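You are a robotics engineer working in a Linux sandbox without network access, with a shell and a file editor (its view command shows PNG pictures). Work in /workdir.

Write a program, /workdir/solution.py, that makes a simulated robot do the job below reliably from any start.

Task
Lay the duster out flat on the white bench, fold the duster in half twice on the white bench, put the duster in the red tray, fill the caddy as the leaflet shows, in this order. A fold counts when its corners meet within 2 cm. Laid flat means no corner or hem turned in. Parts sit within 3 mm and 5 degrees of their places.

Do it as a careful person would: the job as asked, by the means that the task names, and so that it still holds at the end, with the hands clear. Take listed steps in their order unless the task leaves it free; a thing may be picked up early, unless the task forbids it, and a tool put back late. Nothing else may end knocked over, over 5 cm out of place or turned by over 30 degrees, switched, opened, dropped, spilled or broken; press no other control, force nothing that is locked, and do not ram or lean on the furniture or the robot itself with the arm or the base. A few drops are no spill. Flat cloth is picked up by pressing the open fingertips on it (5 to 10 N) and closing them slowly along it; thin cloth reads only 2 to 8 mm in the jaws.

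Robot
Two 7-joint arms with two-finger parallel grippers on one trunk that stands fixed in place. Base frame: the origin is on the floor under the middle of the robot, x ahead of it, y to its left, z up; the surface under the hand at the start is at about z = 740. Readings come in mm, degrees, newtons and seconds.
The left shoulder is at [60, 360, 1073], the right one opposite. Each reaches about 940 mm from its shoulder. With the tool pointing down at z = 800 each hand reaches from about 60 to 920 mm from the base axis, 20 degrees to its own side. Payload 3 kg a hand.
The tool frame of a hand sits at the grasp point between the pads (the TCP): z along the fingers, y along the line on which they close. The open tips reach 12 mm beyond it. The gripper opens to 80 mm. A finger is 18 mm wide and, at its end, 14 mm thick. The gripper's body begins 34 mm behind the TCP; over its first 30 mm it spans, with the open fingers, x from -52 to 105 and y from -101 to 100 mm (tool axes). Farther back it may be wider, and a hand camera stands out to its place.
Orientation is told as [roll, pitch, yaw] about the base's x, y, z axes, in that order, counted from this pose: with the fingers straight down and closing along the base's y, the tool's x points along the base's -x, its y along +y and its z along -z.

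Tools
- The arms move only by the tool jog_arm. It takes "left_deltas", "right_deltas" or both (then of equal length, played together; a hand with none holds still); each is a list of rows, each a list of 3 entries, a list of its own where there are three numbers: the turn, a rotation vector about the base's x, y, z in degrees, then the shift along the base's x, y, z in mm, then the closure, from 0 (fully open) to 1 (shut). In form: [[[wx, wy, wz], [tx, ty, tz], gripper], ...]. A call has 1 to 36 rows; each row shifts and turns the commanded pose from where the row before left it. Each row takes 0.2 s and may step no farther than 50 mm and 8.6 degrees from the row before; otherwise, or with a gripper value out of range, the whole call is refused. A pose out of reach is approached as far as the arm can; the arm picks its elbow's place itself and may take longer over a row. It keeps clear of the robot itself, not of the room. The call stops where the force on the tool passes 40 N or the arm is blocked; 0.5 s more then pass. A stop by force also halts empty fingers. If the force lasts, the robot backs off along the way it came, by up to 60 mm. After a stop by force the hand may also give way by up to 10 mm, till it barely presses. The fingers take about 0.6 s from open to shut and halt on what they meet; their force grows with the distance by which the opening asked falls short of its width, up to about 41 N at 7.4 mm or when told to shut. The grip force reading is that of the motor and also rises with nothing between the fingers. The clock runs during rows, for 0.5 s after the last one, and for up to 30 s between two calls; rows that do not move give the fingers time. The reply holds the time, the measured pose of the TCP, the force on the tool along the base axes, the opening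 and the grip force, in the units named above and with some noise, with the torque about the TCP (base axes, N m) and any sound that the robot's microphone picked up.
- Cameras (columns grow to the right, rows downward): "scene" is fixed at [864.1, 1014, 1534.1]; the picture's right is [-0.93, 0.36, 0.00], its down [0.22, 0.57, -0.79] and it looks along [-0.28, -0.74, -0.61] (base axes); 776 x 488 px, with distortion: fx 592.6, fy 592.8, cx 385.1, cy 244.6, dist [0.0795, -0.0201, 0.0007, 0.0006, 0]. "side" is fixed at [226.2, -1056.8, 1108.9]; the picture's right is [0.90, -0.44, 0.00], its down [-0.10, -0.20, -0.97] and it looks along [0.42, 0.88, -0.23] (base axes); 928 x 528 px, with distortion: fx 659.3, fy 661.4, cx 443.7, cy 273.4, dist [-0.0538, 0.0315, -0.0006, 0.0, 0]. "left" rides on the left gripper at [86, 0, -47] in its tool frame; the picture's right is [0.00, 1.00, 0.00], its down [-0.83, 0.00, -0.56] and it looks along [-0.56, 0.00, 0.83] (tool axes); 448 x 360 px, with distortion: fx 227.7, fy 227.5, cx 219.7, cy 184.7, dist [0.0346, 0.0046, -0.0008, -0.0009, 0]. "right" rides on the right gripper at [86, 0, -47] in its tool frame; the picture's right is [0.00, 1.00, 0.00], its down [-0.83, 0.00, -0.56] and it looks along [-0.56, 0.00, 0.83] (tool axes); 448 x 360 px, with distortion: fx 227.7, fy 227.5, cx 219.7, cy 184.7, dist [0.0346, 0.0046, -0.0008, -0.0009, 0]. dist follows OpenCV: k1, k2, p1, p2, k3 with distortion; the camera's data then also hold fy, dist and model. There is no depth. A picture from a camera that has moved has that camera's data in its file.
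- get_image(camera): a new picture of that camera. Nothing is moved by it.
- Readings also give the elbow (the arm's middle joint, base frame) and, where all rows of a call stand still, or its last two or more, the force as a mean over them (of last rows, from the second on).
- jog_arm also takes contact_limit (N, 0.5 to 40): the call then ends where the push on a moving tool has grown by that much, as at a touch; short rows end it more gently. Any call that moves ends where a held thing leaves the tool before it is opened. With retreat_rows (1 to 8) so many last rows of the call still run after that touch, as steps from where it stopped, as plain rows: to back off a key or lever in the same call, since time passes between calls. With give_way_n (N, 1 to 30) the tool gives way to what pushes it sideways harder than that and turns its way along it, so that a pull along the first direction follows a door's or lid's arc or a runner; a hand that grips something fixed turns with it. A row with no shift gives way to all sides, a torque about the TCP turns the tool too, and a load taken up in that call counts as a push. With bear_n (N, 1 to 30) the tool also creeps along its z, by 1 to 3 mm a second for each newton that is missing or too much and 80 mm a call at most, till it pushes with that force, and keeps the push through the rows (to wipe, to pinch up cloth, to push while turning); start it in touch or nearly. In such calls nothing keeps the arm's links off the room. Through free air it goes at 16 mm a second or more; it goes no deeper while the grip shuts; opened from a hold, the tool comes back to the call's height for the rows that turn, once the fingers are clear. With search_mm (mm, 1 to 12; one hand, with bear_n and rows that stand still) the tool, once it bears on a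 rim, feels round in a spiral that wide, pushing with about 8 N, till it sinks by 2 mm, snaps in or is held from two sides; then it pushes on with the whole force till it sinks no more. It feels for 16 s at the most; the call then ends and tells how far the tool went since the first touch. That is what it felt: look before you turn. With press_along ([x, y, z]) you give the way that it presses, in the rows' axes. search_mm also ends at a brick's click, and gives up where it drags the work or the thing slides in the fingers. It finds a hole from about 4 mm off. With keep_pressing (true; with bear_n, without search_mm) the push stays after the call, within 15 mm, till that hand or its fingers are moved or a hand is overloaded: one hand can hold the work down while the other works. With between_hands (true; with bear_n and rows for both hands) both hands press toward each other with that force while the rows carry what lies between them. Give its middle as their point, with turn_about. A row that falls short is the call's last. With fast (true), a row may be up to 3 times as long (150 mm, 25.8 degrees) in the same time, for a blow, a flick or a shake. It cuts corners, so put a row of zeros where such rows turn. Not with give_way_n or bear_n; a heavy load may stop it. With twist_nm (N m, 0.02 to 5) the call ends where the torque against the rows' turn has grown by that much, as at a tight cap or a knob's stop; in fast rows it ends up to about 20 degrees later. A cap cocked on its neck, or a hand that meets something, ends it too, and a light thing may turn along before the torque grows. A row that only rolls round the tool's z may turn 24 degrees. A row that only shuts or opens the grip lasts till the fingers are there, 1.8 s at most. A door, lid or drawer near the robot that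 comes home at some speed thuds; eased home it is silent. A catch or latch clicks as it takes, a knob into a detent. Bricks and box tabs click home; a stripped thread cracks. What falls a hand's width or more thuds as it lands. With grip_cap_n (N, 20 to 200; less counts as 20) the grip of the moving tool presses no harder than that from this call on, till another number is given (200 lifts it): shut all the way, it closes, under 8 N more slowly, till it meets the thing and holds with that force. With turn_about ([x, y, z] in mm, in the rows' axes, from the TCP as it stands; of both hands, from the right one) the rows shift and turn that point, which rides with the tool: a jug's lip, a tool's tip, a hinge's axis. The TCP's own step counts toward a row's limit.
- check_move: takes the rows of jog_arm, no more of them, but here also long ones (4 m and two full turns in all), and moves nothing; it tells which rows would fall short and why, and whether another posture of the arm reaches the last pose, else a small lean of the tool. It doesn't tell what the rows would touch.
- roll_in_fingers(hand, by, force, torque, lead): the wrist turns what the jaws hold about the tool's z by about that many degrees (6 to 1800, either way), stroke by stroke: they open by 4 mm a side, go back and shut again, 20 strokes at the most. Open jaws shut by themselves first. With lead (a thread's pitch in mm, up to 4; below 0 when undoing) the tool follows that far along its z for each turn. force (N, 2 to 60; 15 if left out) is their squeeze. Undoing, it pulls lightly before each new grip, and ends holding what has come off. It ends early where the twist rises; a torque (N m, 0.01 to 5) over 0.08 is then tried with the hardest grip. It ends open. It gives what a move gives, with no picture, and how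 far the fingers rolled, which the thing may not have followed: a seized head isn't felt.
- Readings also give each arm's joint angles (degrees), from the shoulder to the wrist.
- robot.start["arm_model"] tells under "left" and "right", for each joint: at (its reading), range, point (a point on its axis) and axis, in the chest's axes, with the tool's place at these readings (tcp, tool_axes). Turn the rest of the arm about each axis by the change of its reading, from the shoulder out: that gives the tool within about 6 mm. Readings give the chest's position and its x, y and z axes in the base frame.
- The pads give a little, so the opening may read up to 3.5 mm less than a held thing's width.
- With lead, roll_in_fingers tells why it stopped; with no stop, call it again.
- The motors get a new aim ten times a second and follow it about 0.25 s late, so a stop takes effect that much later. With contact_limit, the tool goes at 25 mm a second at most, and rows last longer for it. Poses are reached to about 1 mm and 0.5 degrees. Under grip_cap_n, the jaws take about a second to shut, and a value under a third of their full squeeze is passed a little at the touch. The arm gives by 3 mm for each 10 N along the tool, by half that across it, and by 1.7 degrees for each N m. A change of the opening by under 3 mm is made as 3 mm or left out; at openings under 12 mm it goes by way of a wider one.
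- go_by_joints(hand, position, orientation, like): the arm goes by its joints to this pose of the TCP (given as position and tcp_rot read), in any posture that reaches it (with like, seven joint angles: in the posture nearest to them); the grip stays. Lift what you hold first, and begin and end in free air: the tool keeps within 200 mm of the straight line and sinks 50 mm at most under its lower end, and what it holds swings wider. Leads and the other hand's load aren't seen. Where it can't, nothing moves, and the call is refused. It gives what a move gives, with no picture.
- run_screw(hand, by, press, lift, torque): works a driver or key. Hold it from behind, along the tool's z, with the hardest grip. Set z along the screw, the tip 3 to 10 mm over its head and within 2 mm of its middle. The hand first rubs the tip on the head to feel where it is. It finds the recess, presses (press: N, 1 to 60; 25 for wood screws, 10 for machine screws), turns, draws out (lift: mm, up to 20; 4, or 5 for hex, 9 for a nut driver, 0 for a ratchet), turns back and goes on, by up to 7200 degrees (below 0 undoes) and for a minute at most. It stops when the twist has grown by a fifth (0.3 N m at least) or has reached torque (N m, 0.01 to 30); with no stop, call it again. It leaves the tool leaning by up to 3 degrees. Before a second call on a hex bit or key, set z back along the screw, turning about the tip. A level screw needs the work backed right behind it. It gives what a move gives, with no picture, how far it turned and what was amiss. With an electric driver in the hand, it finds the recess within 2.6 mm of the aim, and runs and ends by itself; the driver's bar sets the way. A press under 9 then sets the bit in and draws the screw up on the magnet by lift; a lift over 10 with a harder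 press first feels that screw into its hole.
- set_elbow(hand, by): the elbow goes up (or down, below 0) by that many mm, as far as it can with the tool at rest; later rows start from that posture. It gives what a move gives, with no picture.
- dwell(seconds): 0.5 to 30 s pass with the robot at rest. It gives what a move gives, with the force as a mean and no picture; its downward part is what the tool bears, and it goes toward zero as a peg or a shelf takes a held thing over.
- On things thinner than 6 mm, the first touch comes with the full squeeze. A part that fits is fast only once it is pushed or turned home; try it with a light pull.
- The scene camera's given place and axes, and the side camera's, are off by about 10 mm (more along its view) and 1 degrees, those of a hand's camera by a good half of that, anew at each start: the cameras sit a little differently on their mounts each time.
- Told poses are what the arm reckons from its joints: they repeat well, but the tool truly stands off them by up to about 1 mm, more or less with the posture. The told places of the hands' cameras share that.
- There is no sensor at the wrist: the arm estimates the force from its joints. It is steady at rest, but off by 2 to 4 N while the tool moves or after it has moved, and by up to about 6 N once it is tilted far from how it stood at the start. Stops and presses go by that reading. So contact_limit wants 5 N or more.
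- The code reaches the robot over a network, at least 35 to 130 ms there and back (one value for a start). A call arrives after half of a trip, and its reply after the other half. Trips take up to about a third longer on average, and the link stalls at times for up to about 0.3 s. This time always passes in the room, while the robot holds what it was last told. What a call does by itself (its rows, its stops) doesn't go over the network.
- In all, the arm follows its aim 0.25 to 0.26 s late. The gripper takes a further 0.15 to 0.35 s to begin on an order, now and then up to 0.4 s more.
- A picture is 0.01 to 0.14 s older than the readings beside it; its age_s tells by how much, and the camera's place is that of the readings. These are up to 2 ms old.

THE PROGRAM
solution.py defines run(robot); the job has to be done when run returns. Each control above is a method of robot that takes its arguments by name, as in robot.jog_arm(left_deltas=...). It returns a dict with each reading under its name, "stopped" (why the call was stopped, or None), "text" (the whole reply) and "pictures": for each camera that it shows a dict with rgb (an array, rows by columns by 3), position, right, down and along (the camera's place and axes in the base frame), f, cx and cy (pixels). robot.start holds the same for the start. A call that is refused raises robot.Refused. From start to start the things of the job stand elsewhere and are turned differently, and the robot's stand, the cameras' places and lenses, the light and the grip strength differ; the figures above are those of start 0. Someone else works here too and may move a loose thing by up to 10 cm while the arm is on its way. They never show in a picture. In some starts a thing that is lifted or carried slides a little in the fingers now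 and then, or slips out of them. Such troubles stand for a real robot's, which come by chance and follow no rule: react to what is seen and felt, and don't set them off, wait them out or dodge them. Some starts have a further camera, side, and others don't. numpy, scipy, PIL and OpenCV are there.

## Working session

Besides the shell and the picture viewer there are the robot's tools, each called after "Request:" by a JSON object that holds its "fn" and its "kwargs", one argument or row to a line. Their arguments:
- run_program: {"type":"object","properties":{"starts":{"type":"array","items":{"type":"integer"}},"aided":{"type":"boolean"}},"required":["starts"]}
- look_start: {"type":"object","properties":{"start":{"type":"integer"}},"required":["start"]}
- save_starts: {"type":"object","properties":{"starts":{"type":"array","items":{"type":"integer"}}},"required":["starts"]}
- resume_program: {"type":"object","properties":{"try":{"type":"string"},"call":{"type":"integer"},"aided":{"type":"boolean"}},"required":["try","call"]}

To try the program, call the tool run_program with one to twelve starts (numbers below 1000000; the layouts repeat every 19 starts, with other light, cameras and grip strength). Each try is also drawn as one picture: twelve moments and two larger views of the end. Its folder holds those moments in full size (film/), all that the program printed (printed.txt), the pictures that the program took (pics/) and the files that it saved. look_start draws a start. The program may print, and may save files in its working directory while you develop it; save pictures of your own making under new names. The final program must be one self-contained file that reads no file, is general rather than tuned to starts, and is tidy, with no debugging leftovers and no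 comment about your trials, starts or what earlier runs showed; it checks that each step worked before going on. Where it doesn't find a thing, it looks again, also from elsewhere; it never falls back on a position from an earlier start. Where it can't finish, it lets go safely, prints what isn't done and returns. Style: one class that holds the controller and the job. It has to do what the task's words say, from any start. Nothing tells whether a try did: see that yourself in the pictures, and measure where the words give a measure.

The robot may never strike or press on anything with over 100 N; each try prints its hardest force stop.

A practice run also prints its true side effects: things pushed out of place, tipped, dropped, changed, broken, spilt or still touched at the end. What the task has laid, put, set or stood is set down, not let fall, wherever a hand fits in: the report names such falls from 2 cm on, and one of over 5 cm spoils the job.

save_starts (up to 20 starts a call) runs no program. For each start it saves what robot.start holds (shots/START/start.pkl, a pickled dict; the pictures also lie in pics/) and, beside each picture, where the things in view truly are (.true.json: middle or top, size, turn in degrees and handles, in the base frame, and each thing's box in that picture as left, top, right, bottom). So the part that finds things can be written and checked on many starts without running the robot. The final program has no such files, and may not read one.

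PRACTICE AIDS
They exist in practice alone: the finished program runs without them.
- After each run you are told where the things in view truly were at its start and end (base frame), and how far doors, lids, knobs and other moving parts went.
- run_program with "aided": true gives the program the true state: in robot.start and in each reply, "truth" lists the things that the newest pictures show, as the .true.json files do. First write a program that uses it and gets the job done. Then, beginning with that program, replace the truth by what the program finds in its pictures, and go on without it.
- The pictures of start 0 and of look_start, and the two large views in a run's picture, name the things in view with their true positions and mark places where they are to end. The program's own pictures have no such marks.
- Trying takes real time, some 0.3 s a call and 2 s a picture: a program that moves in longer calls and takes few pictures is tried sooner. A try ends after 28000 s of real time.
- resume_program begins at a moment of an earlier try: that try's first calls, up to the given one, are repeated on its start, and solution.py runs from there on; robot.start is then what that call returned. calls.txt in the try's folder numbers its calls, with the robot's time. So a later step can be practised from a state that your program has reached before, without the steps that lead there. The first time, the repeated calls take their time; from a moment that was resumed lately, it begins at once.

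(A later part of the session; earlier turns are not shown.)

```bash
cd /workdir; wc -l src/*; ls runs | tail -30
```

```text
  180 src/a_head.py
  129 src/b_motion.py
  172 src/c_see.py
  135 src/d_survey.py
  104 src/e_shape.py
  279 src/f_cloth.py
  147 src/g_caddy.py
   23 src/h_main.py
 1169 total
012_start5
012_start6
012_start7
012_start8
012_start9
013_start19
013_start21
013_start22
013_start24
013_start26
013_start28
013_start29
013_start31
013_start33
013_start34
013_start36
013_start37
014_start0
015_start0
015_start1
015_start10
015_start12
015_start14
015_start16
015_start17
015_start2
015_start3
015_start5
015_start8
015_start9
```

```bash
cd /workdir; cat src/a_head.py src/b_motion.py
```

```text
import math
from itertools import permutations, zip_longest

import cv2
import numpy as np
from scipy.optimize import least_squares
from scipy.spatial import cKDTree
from scipy.spatial.transform import Rotation

HANDS = ('left', 'right')
UP = np.array([0.0, 0.0, 1.0])
AHEAD = np.array([1.0, 0.0, 0.0])
ACROSS = np.array([0.0, 1.0, 0.0])
STILL = np.zeros(3)
FINGERS_DOWN = np.diag([-1.0, 1.0, -1.0])
SHOULDER = {'left': np.array([60.0, 360.0, 1073.0]), 'right': np.array([60.0, -360.0, 1073.0])}
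MID_YAW = {'left': -45.0, 'right': 45.0}
CAMERA = np.array([86.0, 0.0, -47.0])
HAND_BOXES = [((-21, -102, -125), (21, 102, -34)), ((-53, -18, -110), (-21, 18, -46)),
              ((21, -17, -110), (110, 17, -49)), ((-70, -70, -230), (47, 70, -108))]
CLEAR_ROWS = 245
BENCH = 740.0
TOUCH = BENCH + 14.0
BENCH_DEPTH = 680.0
SIDE = 333.0
FLOOR = 4.0
RIM = 34.0


def unit(v):
    v = np.asarray(v, float)
    return v / (np.linalg.norm(v, axis=-1, keepdims=True) + 1e-12)


def at(p, z):
    return np.array([p[0], p[1], z], float)


def gap(a, b):
    return math.hypot(a[0] - b[0], a[1] - b[1])


def heading(v):
    return math.degrees(math.atan2(v[1], v[0]))


def ray(degrees):
    return np.array([math.cos(math.radians(degrees)), math.sin(math.radians(degrees)), 0.0])


def wrap(degrees, period=360.0):
    return (degrees + period / 2) % period - period / 2


def spin(vector):
    return Rotation.from_rotvec(np.array(vector, float), degrees=True).as_matrix()


def facing(out, lean=0.0):
    """Fingers down, the camera on the side `out`, the hand leaning that way by `lean`."""
    out = unit(at(out, 0))
    return spin(lean * np.cross(UP, out)) @ spin((heading(out) - 180) * UP) @ FINGERS_DOWN


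def posed(points, pose):
    """Points of a thing that stands on the bench at pose (x, y, yaw)."""
    return points @ spin(pose[2] * UP).T + at(pose, BENCH)


def evenly(points, spacing):
    """Evenly spaced points, counter-clockwise, along a closed line in the plane."""
    if cv2.contourArea(points.astype(np.float32), True) < 0:
        points = points[::-1]
    closed = np.vstack([points, points[:1]])
    run = np.r_[0, np.cumsum(np.linalg.norm(np.diff(closed, axis=0), axis=1))]
    marks = np.arange(spacing / 2, run[-1], spacing)
    return np.column_stack([np.interp(marks, run, closed[:, 0]), np.interp(marks, run, closed[:, 1]), np.zeros(len(marks))])


def tiers(top, *stack):
    """A thing made of tiers (height reached, length, breadth or 0 if round, tone) with the tone of its top.

    A tone is brightness, redness and yellowness against the bench. The result holds points that span the
    thing's hull, points that cover its skin, and marks: place, normal, tone and the area that each stands for."""
    hull, skin, marks, floor = [], [], [], 0.0
    for height, length, breadth, tone in stack:
        half = np.array([length, breadth or length, 0]) / 2
        if breadth:
            rim = [half * (x, y, 0) for x, y in ((1, 1), (-1, 1), (-1, -1), (1, -1))]
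            faces = [(half * (ray(a) + ray(a + 90) * s), ray(a), abs(half @ ray(a + 90)) * 2 / 3) for a in range(0, 360, 90) for s in (-0.6, 0, 0.6)]
        else:
            rim = [half * ray(a) for a in range(0, 360, 15)]
            faces = [(half * ray(a), ray(a), length * math.pi / 12) for a in range(0, 360, 30)]
        hull += [p + z * UP for p in rim for z in (floor, height)]
        count = max(1, round((height - floor) / 16))
        around = np.vstack([evenly(np.array(rim)[:, :2], 7 + length / 20), rim if breadth else rim[:1]])
        skin += [around + z * UP for z in np.linspace(height, floor, count, endpoint=False)]
        for z in floor + (np.arange(count) + 0.5) * (height - floor) / count:
            marks += [np.r_[p + z * UP, normal, tone, width * (height - floor) / count] for p, normal, width in faces]
        floor = height
    if length > 100:
        spots = [STILL] + [(x, y, 0) for x in np.linspace(-0.92, 0.92, 7) for y in (-0.88, 0, 0.88)]
    else:
        spots = [STILL] + [ray(a) * 0.55 for a in range(0, 360, 60)]
    lid = [np.r_[half * p + floor * UP, UP, top, 4 * half[0] * half[1] / len(spots)] for p in spots]
    skin += [around * share + floor * UP for share in ((0.25, 0.5, 0.75) if length > 100 else (0.4,))]
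    return {'hull': np.array(hull), 'skin': np.vstack(skin), 'marks': np.array(lid + marks), 'height': floor,
            'round': not stack[0][2], 'girth': stack[0][1], 'neck': length}


def stance(thing, tip=STILL, seated=False):
    """The thing turned by `tip` and set on the bench or in its pocket, ringed by marks that must not look like it."""
    turn = spin(tip)
    hull, marks = thing['hull'] @ turn.T, thing['marks'].copy()
    origin = -at((hull.max(0) + hull.min(0)) / 2, hull[:, 2].min() - FLOOR * seated)
    hull += origin
    marks[:, :3], marks[:, 3:6] = marks[:, :3] @ turn.T + origin, marks[:, 3:6] @ turn.T
    marks = marks[marks[:, 2] >= RIM * seated]
    colour = np.hypot(marks[:, 7], marks[:, 8])
    tone = marks[np.argmax(colour + 0.1 * (marks[:, 5] > 0.7)), 6:9]
    outline = cv2.convexHull(hull[:, :2].astype(np.float32))[:, 0]
    outline = evenly(outline, cv2.arcLength(outline, True) / 20)
    outward = np.cross(unit(np.roll(outline, -1, 0) - np.roll(outline, 1, 0)), UP)
    ring = [np.r_[at(p + out * 9, hull[:, 2].max()), out, tone, -1] for p, out in zip(outline, outward)]
    upright = not np.any(tip)
    key = marks[np.hypot(marks[:, 0], marks[:, 1]) < 25]
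    return dict(thing, hull=hull, skin=thing['skin'] @ turn.T + origin, marks=np.vstack([marks] + ring * (not seated)),
                key=key[::1 + len(key) // 14], turn=turn, origin=origin, upright=upright,
                yaws=[0] if upright and thing['round'] else range(0, 180 if upright else 360, 15))


def leaflet():
    """The leaflet's leaning face about the orange disc in its plan view, with points that fill its bulk."""
    dark, paper, orange = (-1.3, 0, 0), (-0.05, 0.01, 0.02), (-0.6, 0.25, 0.22)
    spots = [(0, 35, orange), (-10, 35, orange), (10, 35, orange), (-214, 60, orange), (-57, 35, (-1.0, 0.22, 0.11)), (-228, 85, (-1.0, -0.08, -0.2))]
    spots += [(u, z, dark) for u, z in ((-75, 58), (-30, 58), (35, 58), (75, 58), (-75, 20), (75, 20), (-40, 99), (43, 99), (-160, 33))]
    spots += [(u, z, paper) for u, z in ((-95, 25), (-95, 90), (94, 25), (94, 90), (-40, 7), (50, 7), (-270, 15), (-125, 100))]
    marks = np.array([np.r_[u, 0.54 * z, z, 0, -0.88, 0.47, tone, 1] for u, z, tone in spots])
    face = [(u, 0.54 * z, z) for u in np.linspace(-312, 108, 22) for z in np.linspace(0, 265, 16)]
    prop = [(u, y, z) for u in (-312, 108) for y in np.linspace(0, 193, 9) for z in np.linspace(0, 265, 9) if y > 0.54 * z]
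    return {'marks': marks, 'key': marks[:1], 'skin': np.array(face + prop), 'yaws': range(-120, -59, 5)}


REST = {'left': (np.array([420.0, 230.0, 1080.0]), facing(ACROSS)), 'right': (np.array([430.0, -450.0, 1080.0]), facing(-ACROSS))}
TRAY = stance(tiers((-0.5, 0.31, 0.16), (24, 243, 243, (-0.9, 0.33, 0.17))))
CADDY = stance(tiers((-0.95, 0, -0.015), (34, 210, 128, (-1.5, 0, 0))))
LEAFLET = leaflet()
PARTS = {
    'loupe': tiers((-0.22, -0.048, -0.065), (40, 29, 0, (-0.55, 0, 0)), (58, 30, 0, (-1.25, 0, 0))),
    'can': tiers((-0.9, 0, 0), (84, 34, 0, (-1.15, -0.14, 0.04)), (108, 30, 0, (-1.35, 0, 0))),
    'tube': tiers((0.2, 0, 0.01), (60, 26, 0, (-0.45, 0, 0.01)), (78, 26, 0, (-0.75, 0, 0)), (102, 27, 0, (-0.42, 0, 0.01))),
    'bottle': tiers((0.19, 0, 0.01), (82, 40, 0, (-0.9, -0.06, -0.16)), (105, 22, 0, (-0.4, 0, 0))),
    'pot': tiers((-0.24, 0.24, 0.24), (20, 44, 0, (-0.9, 0.2, 0.18)), (38, 44, 0, (-0.82, 0.1, 0.1)), (60, 45, 0, (-0.72, 0.26, 0.24))),
    'block': tiers((-0.68, 0.27, 0.15), (65, 44, 20, (-1.1, 0.24, 0.125))),
    'brush': tiers((-0.2, 0.08, 0.19), (66, 30, 16, (-0.72, 0.075, 0.23)), (82, 27, 10, (-0.75, 0.09, 0.24))),
}
POCKETS = {'loupe': (79.2, 34), 'can': (27.5, 34), 'tube': (-22.5, 34), 'bottle': (-76, 34),
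           'brush': (70, -34), 'pot': (0, -33.5), 'block': (-70, -34)}
UPRIGHT = {name: stance(part) for name, part in PARTS.items()}
SEATED = {name: stance(part, seated=True) for name, part in PARTS.items()}


class GiveUp(Exception):
    pass


class Job:
    def __init__(self, robot):
        self.robot = robot
        self.now = robot.start
        self.closure = {h: 0.0 if self.width(h) > 70 else 1 - self.width(h) / 80 for h in HANDS}
        self.mount = {h: np.zeros(6) for h in HANDS}
        self.things = {}
        self.misses = dict.fromkeys(PARTS, 0)
        self.near_edge = self.right_edge = self.zone = self.tray_home = None
        self.luck = np.random.default_rng(0)

    def note(self, *words):
        pass


    # ---------------------------------------------------------------- motion

    def place(self, hand):
        return np.array(self.now[hand + '_position'], float)

    def turn(self, hand):
        return Rotation.from_euler('xyz', self.now[hand + '_tcp_rot'], degrees=True).as_matrix() @ FINGERS_DOWN

    def width(self, hand):
        return float(self.now[hand + '_grip_width'])

    def holds(self, hand):
        return self.closure[hand] > 0.99 and self.width(hand) > 0.8

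    @staticmethod
    def split(hand, place, turn):
        """Tilt and yaw of a pose, the yaw counted so that the wrist never winds past its ends."""
        axis = np.cross(-UP, turn[:, 2])
        tilt = unit(axis) * math.degrees(math.atan2(np.linalg.norm(axis), -turn[2, 2]))
        middle = heading(place - SHOULDER[hand]) + MID_YAW[hand]
        return tilt, middle + wrap(heading(-(spin(-tilt) @ turn)[:, 0]) - middle)

    def wound(self, hand, place, turn):
        """How many degrees the wrist stands from the middle of its range at this pose."""
        return abs(self.split(hand, place, turn)[1] - heading(place - SHOULDER[hand]) - MID_YAW[hand])

    def rows(self, ways, step, swing=8.3):
        """Rows along straight legs through (place, turn, closure) marks; None keeps a value."""
        ways = {h: w if isinstance(w, list) else [w] for h, w in ways.items()}
        last = {h: (self.place(h), self.turn(h), self.closure[h]) for h in ways}
        rows = {h: [] for h in ways}
        for marks in zip_longest(*ways.values(), fillvalue=()):
            legs, count = {}, 1
            for hand, mark in zip(ways, marks):
                start = last[hand]
                end = tuple(s if m is None else m for m, s in zip(mark + (None,) * 3, start))
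                (tilt0, yaw0), (tilt1, yaw1) = self.split(hand, *start[:2]), self.split(hand, *end[:2])
                legs[hand] = (start, end, tilt0, yaw0, tilt1, yaw1)
                angle = math.hypot(np.linalg.norm(tilt1 - tilt0) + 0.3 * abs(yaw1 - yaw0), yaw1 - yaw0)
                count = max(count, math.ceil(np.linalg.norm(end[0] - start[0]) / step), math.ceil(angle / swing))
            for hand, (start, end, tilt0, yaw0, tilt1, yaw1) in legs.items():
                before = start[1]
                for share in np.arange(1, count + 1) / count:
                    turn = spin(tilt0 + (tilt1 - tilt0) * share) @ spin((yaw0 + (yaw1 - yaw0) * share) * UP) @ FINGERS_DOWN
                    rows[hand].append([Rotation.from_matrix(turn @ before.T).as_rotvec(degrees=True).tolist(),
                                       ((end[0] - start[0]) / count).tolist(),
                                       float(start[2] + (end[2] - start[2]) * share)])
                    before = turn
                last[hand] = end
        return rows, last

    def jog(self, rows, **options):
        """Plays rows; tells whether they ran to their end."""
        for first in range(0, len(next(iter(rows.values()))), 36):
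            part = {h: r[first:first + 36] for h, r in rows.items()}
            self.now = self.robot.jog_arm(**{h + '_deltas': r for h, r in part.items()}, **options)
            for hand, played in part.items():
                self.closure[hand] = played[-1][2]
            if self.now['stopped']:
                self.note('STOP', self.now['stopped'][:90], self.place(hand).round(), self.now[hand + '_wrist_force'])
                return False
        return True

    def move(self, ways, step=45.0, rest=0, **options):
        """Moves the hands together through their marks; tells whether they all arrived."""
        rows, goal = self.rows(ways, step)
        for hand in rows:
            rows[hand] += [[[0, 0, 0], [0, 0, 0], float(goal[hand][2])]] * rest
        if not self.jog(rows, **options):
            return False
        arrived = all(np.linalg.norm(self.place(h) - goal[h][0]) < 6 and
                      Rotation.from_matrix(self.turn(h) @ goal[h][1].T).magnitude() < 0.06 for h in rows)
        self.note(*(() if arrived else ('SHORT', {h: (self.place(h).round().tolist(), goal[h][0].round().tolist()) for h in rows}, [t[t.find('row'):][:150] for t in self.now['text'].split('\n') if 'out of reach' in t])))
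        return arrived

    def reachable(self, ways):
        rows = self.rows(ways, 300.0, 50.0)[0]
        try:
            text = self.robot.check_move(**{h + '_deltas': r[:36] for h, r in rows.items()})['text']
        except self.robot.Refused:
            return False
        self.note(*(('NOREACH', text[:170]) if 'fall short' in text else ()))
        return 'fall short' not in text

    def shift(self, steps, **options):
        return self.move({h: (self.place(h) + s,) for h, s in steps.items()}, **options)

    def jaws(self, widths, count=1, **options):
        return self.jog({h: [[[0, 0, 0], [0, 0, 0], 1 - w / 80]] * count for h, w in widths.items()}, **options)

    def risen(self, hand, level):
        return (at(self.place(hand), max(self.place(hand)[2], level)),)

    def unwind(self, hand):
        """Brings an arm whose elbow or wrist has wandered off back to its plain posture, at its resting place."""
        joints = self.now[hand + '_joint angles']
        self.note(hand, 'joints', np.round(joints).tolist())
        if max(abs(joints[2]), abs(joints[4])) < 50:
            return
        place, turn = REST[hand]
        side = 1 if hand == 'right' else -1
        bearing, yaw = heading(place - SHOULDER[hand]), self.split(hand, place, turn)[1]
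        self.move({hand: self.risen(hand, 1080)})
        try:
            self.now = self.robot.go_by_joints(hand=hand, position=place.tolist(),
                                               orientation=Rotation.from_matrix(turn @ FINGERS_DOWN).as_euler('xyz', degrees=True).tolist(),
                                               like=[side * bearing, -20, 0, 135, 0, 65, side * (bearing - yaw)])
        except self.robot.Refused:
            self.move({hand: REST[hand]})
        self.note(hand, 'unwound', np.round(self.now[hand + '_joint angles']).tolist())

    def skins(self, *left_out):
        return np.vstack([posed(thing['skin'], pose) for name, (thing, pose) in self.things.items() if name not in left_out])

    @staticmethod
    def clearance(place, turn, opening, points, fingers=1.0):
        """The least distance between a hand at this pose and these points or the bench; the fingers' is weighted."""
        jaw = opening / 2
        boxes = HAND_BOXES + [((-9, -jaw - 15, -12), (9, jaw + 15, 12)), ((-11, -jaw - 25, -34), (11, jaw + 25, -12))]
        local = (points - place) @ turn
        local = local[np.abs(local).max(1) < 300]
        least = min(weight * np.linalg.norm(np.maximum(0, np.maximum(low - local, local - high)), axis=1).min(initial=100)
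                    for (low, high), weight in zip(boxes, (1, 1, 1, 1, fingers, fingers)))
        return min(least, min(place[2] + np.minimum(low * turn[2], high * turn[2]).sum() for low, high in HAND_BOXES) - BENCH + 10)

    @staticmethod
    def in_range(hand, place, turn):
        return 285 < np.linalg.norm((place - 207 * turn[:, 2] - SHOULDER[hand])[:2]) < 786
```

```bash
cd /workdir; cat src/e_shape.py; cat dev.py e12.py mk.sh
```

```text
    # ---------------------------------------------------------------- the duster's shape

    @staticmethod
    def yellow(view):
        """For each pixel, the share of it that is duster."""
        red, green, blue = np.moveaxis(cv2.GaussianBlur(view['rgb'].astype(np.float32), (0, 0), 0.8), -1, 0)
        chroma = np.minimum(red, green) - blue
        sure = (chroma > 0.17 * (red + green + blue) + 6) & (green > 0.68 * red) & (green < 1.15 * red)
        sure = cv2.erode(sure.astype(np.uint8), np.ones((3, 3), np.uint8)).astype(np.float32)
        weight = cv2.blur(sure, (9, 9))
        level = cv2.blur(chroma * sure, (9, 9)) / np.maximum(weight, 1e-4)
        return np.where(weight > 0.02, np.maximum(np.clip(chroma / np.maximum(level, 1), 0, 1), sure), 0).astype(np.float32)

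    def duster_outline(self, view, height=2.0):
        """The outline of the largest yellow patch on the bench, counter-clockwise with a point every 2 mm."""
        fine = cv2.resize(self.yellow(view), None, fx=3, fy=3, interpolation=cv2.INTER_CUBIC)
        best, most = None, 7000.0
        for contour in cv2.findContours((fine > 0.5).astype(np.uint8), cv2.RETR_EXTERNAL, cv2.CHAIN_APPROX_NONE)[0]:
            if len(contour) > 200:
                points = self.on_level(view, (contour[:, 0] - 1.0) / 3, BENCH + height)[:, :2]
                size, (x, y) = cv2.contourArea(points.astype(np.float32)), points.mean(0)
                if size > most and 0 < x - self.near_edge < BENCH_DEPTH - 100 and abs(y) < 600:
                    best, most = points, size
        return None if best is None else evenly(np.mean([np.roll(best, k, 0) for k in range(-3, 4)], 0), 2.0)

    def see_duster(self, near, distance=470.0, height=2.0):
        """Looks down on the duster, from elsewhere too if it isn't at `near`, and returns its outline."""
        self.move({h: self.risen(h, 900) for h in HANDS})
        for hand in HANDS:
            self.unwind(hand)
        others = [np.array([self.near_edge + x, y, 0]) for x, y in ((200, -300), (250, -20), (350, -400), (250, -150))]
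        for tries in range(7):
            self.move({'left': REST['left'] + (0.0,), 'right': self.aim(at(near, BENCH), -AHEAD, distance) + (0.0,)}, rest=1)
            outline = self.duster_outline(self.picture('right'), height)
            if outline is None:
                near, distance = others[tries % len(others)], 520.0
                continue
            low, high = outline.min(0), outline.max(0)
            if tries > 3 or (max(near[0] - low[0], high[0] - near[0]) < 0.52 * distance and gap((low + high) / 2, near) < 130):
                return outline
            near, distance = np.clip((low + high) / 2, (420, -520, 0), (720, 40, 0)), max(distance, high[0] - low[0] + 40)
        raise GiveUp('the duster was not found on the bench')

    @staticmethod
    def spread(outline):
        """The share of the duster's full area that an outline covers."""
        return cv2.contourArea(outline[:, :2].astype(np.float32)) / SIDE ** 2

    @staticmethod
    def depth_in(outline, point):
        return cv2.pointPolygonTest(outline[:, :2].astype(np.float32), (float(point[0]), float(point[1])), True)

    @staticmethod
    def straight(outline, index, way, limit, slack):
        """How far the outline runs straight from a point, in which direction and through where."""
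        points = outline[(index + way * np.arange(3, int(limit / 2) + 1)) % len(outline)]
        count = 12
        while count < len(points):
            along = unit(points[count] - points[0])
            if np.abs(np.cross(points[:count] - points[0], along)[:, 2]).max() > slack:
                break
            count += 1
        count = max(12, count - 3)
        along = np.linalg.svd(points[:count] - points[:count].mean(0), full_matrices=False)[2][0]
        return 2.0 * (count + 2), along * np.sign(along @ (points[count - 1] - points[0])), points[:count].mean(0)

    def corners(self, outline):
        """The outline's pointed places, each with its two edges."""
        back, on = np.roll(outline, 12, 0) - outline, np.roll(outline, -12, 0) - outline
        opening = np.degrees(np.arctan2(np.cross(on, back)[:, 2], (on * back).sum(1))) % 360
        found = []
        for index in np.flatnonzero(opening < 135):
            if opening[index] > opening[(index + np.arange(-10, 11)) % len(outline)].min():
                continue
            (run0, edge0, mean0), (run1, edge1, mean1) = (self.straight(outline, index, way, 110, 5) for way in (-1, 1))
            angle = (heading(edge0) - heading(edge1)) % 360
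            tip = outline[index]
            if 30 < angle < 140:
                cross = mean0 + edge0 * np.cross(mean1 - mean0, edge1)[2] / np.cross(edge0, edge1)[2]
                tip = cross if gap(cross, tip) < 9 else tip
            found.append({'index': index, 'tip': tip, 'back': edge0, 'on': edge1, 'angle': angle, 'run': min(run0, run1),
                          'blunt': gap(tip, outline[index])})
        return found

    def sheet(self, outline, length, breadth, slack, blunt):
        """The four corners, a long side first, of an outline that is a clean rectangle of this size; else None."""
        box = np.column_stack([cv2.boxPoints(cv2.minAreaRect(outline[:, :2].astype(np.float32))), np.zeros(4)])
        box = box if np.cross(box[1] - box[0], box[2] - box[1])[2] > 0 else box[::-1]
        for _ in range(2):
            lines = []
            for a, b in zip(box, np.roll(box, -1, 0)):
                run, off = (outline - a) @ unit(b - a), np.cross(unit(b - a), outline - a)[:, 2]
                points = outline[(run > 12) & (run < gap(a, b) - 12) & (np.abs(off) < 25)]
                if len(points) < 20:
                    return None
                lines.append((points.mean(0), np.linalg.svd(points - points.mean(0), full_matrices=False)[2][0]))
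            box = np.array([m + e * np.cross(n - m, f)[2] / np.cross(e, f)[2] for (m, e), (n, f) in zip(lines[-1:] + lines[:-1], lines)])
        box = box if gap(box[0], box[1]) > gap(box[1], box[2]) else np.roll(box, 1, 0)
        sides = np.linalg.norm(box - np.roll(box, -1, 0), axis=1)
        stray = max(abs(self.depth_in(box, point)) for point in outline)
        cut = max(np.linalg.norm(outline - corner, axis=1).min() for corner in box)
        self.note('sheet', box[:, :2].round().astype(int).tolist(), sides.round(), 'stray %.1f cut %.1f' % (stray, cut))
        return box if np.abs(sides - [length, breadth] * 2).max() < slack and stray < slack and cut < blunt else None


import time, pickle, json, traceback
class TimeUp(Exception): pass
class Spy:
    def __init__(s, robot): s.r = robot; s.start = robot.start; s.Refused = robot.Refused; s.truth = {}; s.n = 0; s.take(robot.start); s.t0 = time.time(); s.limit = 1e9
    def take(s, rep):
        for t in rep.get('truth', []) or []: s.truth[t['name'] + ('_top' if 'top' in t else '')] = t
        return rep
    def __getattr__(s, k):
        def f(**kw):
            if time.time() - s.t0 > s.limit: raise TimeUp()
            s.n += 1
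            return s.take(getattr(s.r, k)(**kw))
        return f
class Dev(Job):
    inset, sweep, lead = 8.0, 8.0, 4.5
    def __init__(self, robot):
        self.t0 = time.time(); self.shots = []
        super().__init__(Spy(robot)); self.T = self.robot.truth
        self.rng = np.random.default_rng(int(self.place('left').sum() * 10 + self.place('right').sum() * 7))
    def note(self, *a):
        if a:
            with open('log.txt', 'a') as f: print('[%3d %5.1f|%4.0f]' % (self.robot.n, self.now['time'], time.time() - self.t0), *a, file=f)
    def picture(self, cam):
        w = super().picture(cam); v = {k: x for k, x in w.items() if k not in ('soft', 'tones')}
        v['truth'] = json.loads(json.dumps(self.T)); v['n'] = self.robot.n; v['mount'] = self.mount[cam].copy()
        v['tcp'] = self.place(cam); v['turn'] = self.turn(cam); v['width'] = self.width(cam)
        with open('views.pkl', 'ab') as f: pickle.dump(v, f)
        return w
    def true(self, name):
        for k, t in self.T.items():
            if k.split()[-1] == name: return np.r_[t['centre'][:2], t.get('yaw', 0)]
    def probe(self, a=None, b=None, c=None):
        if not self.T: return ''
        if isinstance(a, str) and a == 'pocket': return 'pocket err %s' % (posed(at(POCKETS[b], 0), c) - posed(at(POCKETS[b], 0), self.true('caddy')))[:2].round(1)
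        if isinstance(a, str):
            e = b - self.true(a); e[2] = wrap(e[2], 180); return 'err %s' % e.round(1)
        c = np.array(self.T['duster']['own_corners'], float)
        if a is None: return 'spread %.0f %s' % (max(np.linalg.norm(p - q) for p in c for q in c), (c - c.mean(0)).round().astype(int).tolist())
        k = np.argsort(c @ a); c = c[k]
        return [((p - q if p[2] > q[2] else q - p) @ np.column_stack([np.cross(a, UP), a, UP])).round().tolist() for p, q in (c[:2], c[2:])]
    def see_duster(self, *a, **k):
        o = super().see_duster(*a, **k); d = self.T.get('duster')
        if d: self.note('TRUE', np.array(d['own_corners'], int).tolist(), 'top', d['top_z'], 'open', d['lies_open'])
        self.vary()
        return o
    def vary(self): pass
    def survey(self):
        heap = super().survey()
        if self.T:
            B = self.T['white bench_top']['top']
            self.note('SURVEY edges', round(self.near_edge - B[0] + 340), round(self.right_edge - B[1] + 590), {k: (p - self.true(k))[:2].round(1).tolist() for k, (_, p) in self.things.items() if k != 'leaflet' and self.true(k) is not None})
        return heap
def guarded(j, limit, f):
    j.robot.limit = limit
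    try: f()
    except (GiveUp, TimeUp) as e: j.note('END', repr(e))
    except Exception: j.note('CRASH', traceback.format_exc())
    else: j.note('END ok')

def run(robot):
    j = Dev(robot); B = j.T['white bench_top']['top']
    def vary(): j.inset = float(j.rng.choice([2, 8])); j.sweep = float(j.rng.choice([8, 45]))
    j.vary = vary
    def f():
        heap = j.survey()
        if B[0] == 698: j.see_parts = lambda names, g=j.see_parts, first=[1]: first.pop() if first else g(names); j.fill_caddy(); j.look(left=(j.things['caddy'][1], 180, 400, 10))
        else: j.put_duster_away(heap)
    guarded(j, 1200, f)
#!/bin/sh
cat src/[a-h]_*.py > core.py; cat core.py dev.py "$1" > solution.py; python3 -m py_compile solution.py
```

```bash
cd /workdir; cat src/f_cloth.py src/h_main.py
```

```text
    # ---------------------------------------------------------------- handling cloth

    @staticmethod
    def out_for(hand, place, closing):
        """The side for the camera, across the closing line, that leaves the wrist the most play."""
        out = np.cross(UP, unit(closing))
        return -out if out @ ray(heading(place - SHOULDER[hand]) + MID_YAW[hand]) > 0 else out

    def workable(self, hand, place, turn):
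        return (self.in_range(hand, place, turn) and place[0] > self.near_edge + 8 and place[1] > self.right_edge + 8 and
                self.clearance(at(place, TOUCH), turn, 50, self.skins('tray')) > 12 and
                self.clearance(at(place, TOUCH), turn, 50, posed(TRAY['skin'], self.things['tray'][1])) > 4)

    @staticmethod
    def descent(spots):
        """The ways down to just over each hand's (place, turn, drift)."""
        return {h: [(at(place + at(turn[:, 0], 0) * 25 * (len(spots) - 1), 930), turn, 0.375), (at(place, 830),), (at(place, TOUCH + 24),)]
                for h, (place, turn, _) in spots.items()}

    def pinch(self, spots):
        """Presses the open fingertips on the cloth and gathers it; each tool goes along its drift while it shuts."""
        self.move({h: self.risen(h, 930) for h in spots})
        if not self.move(self.descent(spots), rest=2):
            return False
        bias = {h: float(np.clip(self.now[h + '_wrist_force'][2], -5, 5)) for h in spots}
        self.shift({h: -20 * UP for h in spots}, step=10)
        for hand, (_, _, drift) in spots.items():
            self.jaws({hand: 50}, 3, bear_n=9 + bias[hand], press_along=[0, 0, -1])
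            self.note('press', hand, 'bias', bias[hand], self.place(hand).round(1), self.now[hand + '_wrist_force'])
            self.jog({hand: [[[0, 0, 0], (drift / 5 * (k < 6)).tolist(), min(1.0, 0.375 + k / 8)] for k in range(1, 8)]},
                     bear_n=9 + bias[hand], press_along=[0, 0, -1])
        self.move({h: (self.place(h) + 20 * UP, None, 1.0) for h in spots})
        self.note('pinched', {h: self.width(h) for h in spots})
        if all(self.holds(h) for h in spots):
            return True
        self.shift({h: -12 * UP for h in spots})
        self.let_go({h: -drift for h, (_, _, drift) in spots.items()})
        return False

    def let_go(self, drifts, opening=44.0):
        self.jog({h: [[[0, 0, 0], (drift / 4 * (k < 5)).tolist(), 1 - opening / 80 * min(1, k / 4)] for k in range(1, 7)]
                  for h, drift in drifts.items()})
        self.shift({h: 70 * UP for h in drifts})

    @staticmethod
    def line(left, right):
        """The middle, course and span of the line from the right hand to the left."""
        return (left + right) / 2, 100 + wrap(heading(left - right) - 100), gap(left, right)

    def carriage(self, left, right, stations, lean):
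        """The ways that take both hands from these places through (middle, course, span) stations, cloth unstrained."""
        ways, last = {h: [] for h in HANDS}, self.line(left, right)
        for station in stations:
            for share in np.linspace(0, 1, 2 + int(abs(station[1] - last[1]) / 14))[1:]:
                middle, course, span = (a + (b - a) * share for a, b in zip(last, station))
                for hand, out in zip(HANDS, (ray(course), -ray(course))):
                    ways[hand].append((middle + out * span / 2, facing(out, lean)))
            last = station
        return ways

    def carry(self, stations, lean, step):
        done = self.move(self.carriage(self.place('left'), self.place('right'), stations, lean), step)
        return done and all(self.holds(h) for h in HANDS)

    def can_carry(self, spots, stations, lean):
        ways = self.carriage(spots['left'][0], spots['right'][0], stations, lean)
        return self.reachable({h: down + ways[h] for h, down in self.descent(spots).items()})

    def trail(self, hand, top=1215.0):
        """Lets the duster hang from one hand and draws it over the bench, so that a corner trails."""
        here = self.place(hand)
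        if hand == 'right':
            start, end, out = self.zone + (-120, 70, 0), self.zone + (105, -215, 0), ray(-50)
        else:
            start, end, out = self.zone + (-110, 60, 0), self.zone + (90, 90, 0), ACROSS
        aside = at((here[0], min(here[1], self.zone[1] + 10)), max(here[2], 830))
        self.move({hand: [(aside,), (at(start + (40, -30, 0), top - 70), facing(out)), (at(start, top),)]}, rest=1)
        self.move({hand: [(at(start + (end - start) * 0.8, 850),), (at(end, 772),)]}, 35)
        self.let_go({hand: STILL})
        return end

    def set_down(self):
        """Lays the duster on the bench with one hand after a two-handed carry has gone wrong."""
        holder = next((h for h in ('right', 'left') if self.holds(h)), None)
        self.note('set_down', holder)
        for hand in HANDS:
            if hand != holder:
                self.jaws({hand: 50}, 2)
                self.move({hand: [self.risen(hand, 1000), REST[hand]]})
        if holder:
            self.trail(holder, 1130.0)

    # ---------------------------------------------------------------- laying the duster flat

    def draw_out(self, outline, last_hold):
        """Lifts the duster by the tip that lies farthest from `last_hold`; returns where it was let go, or None."""
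        middle, holds = outline.mean(0), []
        for index in range(0, len(outline), 3):
            inward = unit(outline[np.linalg.norm(outline - outline[index], axis=1) < 50].mean(0) - outline[index] +
                          np.cross(UP, outline[(index + 8) % len(outline)] - outline[index - 8]) * 0.2)
            place = outline[index] + inward * 18
            if self.depth_in(outline, place + inward * 20) > 5:
                worth = gap(place, middle) + 0.3 * (middle[1] - place[1]) if last_hold is None else gap(place, last_hold)
                holds.append((worth + self.luck.uniform(0, 6), place, facing(self.out_for('right', place, inward)), inward * 25))
        for _, *spot in sorted(holds, key=lambda hold: -hold[0]):
            if self.workable('right', *spot[:2]) and self.reachable(self.descent({'right': spot})):
                self.note('draw_out', spot[0].round())
                return self.trail('right') if self.pinch({'right': spot}) else None
        return None

    def hand_spots(self, ends, inward):
        """Where both hands take hold at two (point, margin, inset) ends of a line, if they can."""
        ends = ends if 25 < heading(ends[0][0] - ends[1][0]) % 360 < 205 else ends[::-1]
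        out, spots = unit(ends[0][0] - ends[1][0]), {}
        for hand, (point, margin, inset), way in zip(HANDS, ends, (out, -out)):
            place = point - way * margin + inward * inset
            turns = [facing(way, lean) for lean in ((10, 0, 20) if gap(ends[0][0], ends[1][0]) > 250 else (20,))]
            turn = next((t for t in turns if self.workable(hand, place, t)), None)
            if turn is None:
                return None
            spots[hand] = place, turn, inward * 25
        return spots

    def whole_hems(self, outline):
        """Pairs of square corners that have a whole hem between them, each with its worth."""
        spread = self.spread(outline)
        corners = [c for c in self.corners(outline) if 62 < c['angle'] < 118 and spread > 0.55]
        for a, b in permutations(corners, 2):
            length, course = gap(a['tip'], b['tip']), heading(b['tip'] - a['tip'])
            between = np.roll(outline, -a['index'], 0)[:(b['index'] - a['index']) % len(outline)]
            skew = abs(wrap(heading(a['on']) - course)), abs(wrap(heading(-b['back']) - course))
            if SIDE - 50 < length < SIDE + 15 and max(skew) < 25 and np.abs(np.cross(ray(course), between - a['tip'])[:, 2]).max() < 32:
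                flaws = sum(abs(c['angle'] - 90) / 2 + max(0, 70 - c['run']) / 4 + c['blunt'] for c in (a, b))
                inward = ray(course + 90)
                worth = 58 + 120 * max(0.0, spread - 0.7) - abs(length - SIDE) / 2 - sum(skew) / 2 - flaws + 10 * (inward[0] - 1)
                yield worth, [(c['tip'], 13, self.inset) for c in (a, b)], inward

    def part_hems(self, outline):
        """Long straight edges that trailed when the duster was last laid; of two layers only the upper is taken."""
        deep = 34 if self.spread(outline) < 0.56 else self.inset
        for corner in self.corners(outline):
            for way in (-1, 1):
                run, along, _ = self.straight(outline, corner['index'], way, SIDE + 40, 10)
                inward = np.cross(UP, along * way)
                for length in np.arange(min(run, SIDE), 190, -25.0) if inward[0] > 0.2 and run < SIDE + 25 else ():
                    first = (corner['tip'], 25, 8) if corner['angle'] < 65 else (corner['tip'], 16, deep)
                    last = corner['tip'] + along * length
                    second = (last, 16, deep) if self.depth_in(outline, last - along * 16 + inward * 45) > 0 else (last, 25, 8)
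                    yield length + 25 * along[1] * -1, [first, second], inward

    def far_ends(self, outline):
        """Pairs of spots of the duster that lie far apart."""
        points = outline[::4]
        apart = np.triu(np.linalg.norm(points[:, None] - points[None], axis=2))
        for flat in np.argsort(-apart, axis=None)[:1500:3]:
            a, b = points[flat // len(points)], points[flat % len(points)]
            inside = min(self.depth_in(outline, p + unit(q - p) * 28) for p, q in ((a, b), (b, a)))
            if gap(a, b) > 270 and inside > 7:
                yield gap(a, b) + min(inside, 16), [(a, 28, 0), (b, 28, 0)], STILL

    def lay_route(self, span, reach):
        """Stations that draw the hanging duster over the bench's near edge and lay it down, and the hands' lean."""
        y, end = self.zone[1] + SIDE / 2 - 13 - max(span, 260) / 2, self.zone[0] + reach
        begin = max(end - 430, 265)
        marks = [(begin, 1110), (begin + 25, 1010), (end - 105, 835), (end - 12, 784), (end + 3, 777), (end, TOUCH + 7)]
        far = span < 230 or not self.in_range('left', np.array([end + 8, y + span / 2, TOUCH]), facing(ACROSS, 10))
        return [(np.array([x, y, z]), 90, span) for x, z in marks], 20 if far else 10

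    def lay_out(self, holds, kind):
        """Lifts the duster in both hands by the best of these holds and lays it out; tells whether one was tried."""
        checks, reach = 0, 100 if kind == 'ends' else SIDE / 2 - 26
        for worth, ends, inward in sorted(holds, key=lambda hold: -hold[0]):
            spots = self.hand_spots(ends, inward) if worth > 0 and checks < 6 else None
            if spots is None:
                continue
            middle, course, span = self.line(spots['left'][0], spots['right'][0])
            lift = [(at(middle + (self.zone - middle) * 0.4, 900), course, span), (at(self.zone - 60 * AHEAD, 1110), 90, span)]
            route, lean = self.lay_route(span, reach)
            checks += 1
            if not self.can_carry(spots, lift + route[:3] + route[-1:], lean):
                continue
            self.note('DO', kind, round(worth), [(e[0][:2].round().tolist(),) + e[1:] for e in ends], 'lean', lean, 'sweep', self.sweep)
            if self.pinch(spots):
                if self.carry(lift, lean, 45) and self.carry(*self.lay_route(self.take_up_slack(kind), reach), 32):
                    self.let_go({h: AHEAD * self.sweep for h in HANDS})
                else:
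                    self.set_down()
            return True
        return False

    def take_up_slack(self, kind):
        """The span at which the hands lay the duster; unless they hold a whole hem, it is felt out."""
        left, right = self.place('left'), self.place('right')
        if kind == 'hem':
            return max(gap(left, right), SIDE - 30)
        pull = unit(left - right) * max(0.0, (400 if kind == 'ends' else SIDE - 35) - gap(left, right)) / 2
        if np.linalg.norm(pull) > 3:
            self.shift({'left': pull, 'right': -pull}, step=5, contact_limit=5)
        self.note('stretched', round(gap(self.place('left'), self.place('right'))))
        return gap(self.place('left'), self.place('right')) - (6 if self.now['stopped'] else 0)

    def flatten(self, outline):
        """Works the duster open, a look before each move, until it lies flat; returns its corners."""
        last_hold, draws, widest, stale = None, 0, 0.0, 0
        for _ in range(30):
            spread = self.spread(outline)
            square = self.sheet(outline, SIDE, SIDE, 9, 8) if spread > 0.85 else None
            if square is not None:
                return square
            stale = stale + 1 if spread < min(widest + 0.04, 0.8) else 0
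            widest = max(widest, spread)
            self.note('spread %.2f' % spread, 'stale', stale, 'draws', draws)
            if last_hold is not None:
                tongue = np.linalg.norm(outline - last_hold, axis=1).max()
                laid = (draws > 1 or tongue > 385) and self.lay_out(self.far_ends(outline), 'ends')
            else:
                laid = spread > 0.38 and stale < 2 and (self.lay_out(self.whole_hems(outline), 'hem') or
                                                        self.lay_out(self.part_hems(outline), 'edge') or
                                                        self.lay_out(self.far_ends(outline), 'ends'))
            if laid:
                last_hold, draws = None, 0
            else:
                last_hold, draws, widest = self.draw_out(outline, last_hold), draws + 1, 0.0
            outline = self.see_duster(self.zone if last_hold is None else self.zone + (0, -60, 0))
        raise GiveUp('the duster could not be laid flat')

    # ---------------------------------------------------------------- folding and stowing

    def fold(self, left, right, end, course, lean):
        """Lifts the duster by the line between two points of its edge and lays it down doubled, its fold at `end`."""
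        out, way = unit(left - right), ray(course - 90)
        spots = {h: (p - o * 15 - np.cross(out, UP) * self.lead, facing(o, lean), STILL) for h, p, o in (('left', left, out), ('right', right, -out))}
        middle, start, span = self.line(spots['left'][0], spots['right'][0])
        lift = [(at(middle, 945), start, span), (at(end - way * 215, 945), course, span)]
        route = [(at(end - way * back, z), course, span) for back, z in ((165, 890), (70, 803), (20, 772), (0, TOUCH + 8))]
        if not self.can_carry(spots, lift + route, lean) or not self.pinch(spots):
            return False
        if not self.carry(lift + route, lean, 28):
            self.set_down()
            return False
        self.let_go({h: way * 8 for h in HANDS}, 32)
        return True

    def fold_twice(self, square, lane):
        """Folds the flat duster twice, looking after each fold; returns the packet's corners, or None."""
        middles = (square + np.roll(square, -1, 0)) / 2
        left, right = max(zip(middles, np.roll(middles, 2, 0)), key=lambda pair: (pair[0] - pair[1]) @ ray(100))
        centre = np.array([min(self.near_edge + 205, self.things['tray'][1][0] - 325), self.zone[1] - 10, 0])
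        centre[0] = max(centre[0], min(self.zone[0], self.things['tray'][1][0] - 325))
        if not self.fold(left, right, centre + ray(60) * 70, 150, 10):
            return None
        half = self.sheet(self.see_duster(centre, 430, 5), SIDE, 171, 10, 13)
        self.note('FOLD1', self.probe(ray(150)))
        if half is None:
            return None
        left, right = sorted(((half + np.roll(half, -1, 0)) / 2)[::2], key=lambda p: -p @ ray(60))
        centre = np.array([self.zone[0] - 10, max(self.zone[1] + 40, lane + 245), 0])
        if not self.fold(left, right, centre + AHEAD * 70, 90, 19):
            return None
        packet = self.sheet(self.see_duster(centre, 330, 8), 172, 171, 10, 15)
        self.note('FOLD2', self.probe())
        return packet

    def stow(self, packet):
        """Lifts the packet by the middle of its last fold and lays it in the tray; tells whether it lies there folded."""
        tray = at(self.things['tray'][1], 0)
        spine = max((packet + np.roll(packet, -1, 0)) / 2, key=lambda p: p[0])
        inward = unit(packet.mean(0) - spine)
        place = spine + inward * 8
        if not self.pinch({'right': (place, facing(self.out_for('right', place, inward)), inward * 25)}):
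            return False
        end = tray + 64 * AHEAD
        route = [(at(end - back * AHEAD, z), facing(-ACROSS)) for back, z in ((195, 950), (155, 893), (70, 812), (20, 782), (0, 772))]
        self.move({'right': [(at(self.place('right') - 30 * AHEAD, 850),), (at(self.place('right') - 90 * AHEAD, 950),)] + route}, 25)
        self.let_go({'right': AHEAD * 5}, 32)
        outline = self.see_duster(tray, 330, 12)
        self.note('STOWED', self.probe(), (outline.min(0) - tray).round(), (outline.max(0) - tray).round())
        return np.abs(outline - tray).max() < 114 and self.sheet(outline, 172, 171, 12, 17) is not None

    # ---------------------------------------------------------------- the job

    def put_duster_away(self, heap):
        lane = self.right_edge + 147
        parking = np.array([min(self.near_edge + BENCH_DEPTH - 135, 950), lane, 0])
        standing = self.skins('tray', 'leaflet')
        self.zone = np.array([min(max(self.near_edge + 185, 520), parking[0] - 309),
                              np.clip(standing[:, 1].min() - 285, self.right_edge + 330, -220), 0])
        self.note('zone', self.zone.round(), 'parking', parking.round())
        self.move({'left': REST['left']})
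        self.slide_tray(parking)
        for _ in range(5):
            packet = self.fold_twice(self.flatten(self.see_duster(heap.mean(0))), lane)
            heap = self.zone[None]
            if packet is None:
                continue
            self.slide_tray(np.array([max(self.tray_home[0], 500), lane, 0]))
            if self.stow(packet):
                self.slide_tray(self.tray_home)
                return
            raise GiveUp('stow')
        raise GiveUp('the duster could not be folded')
```

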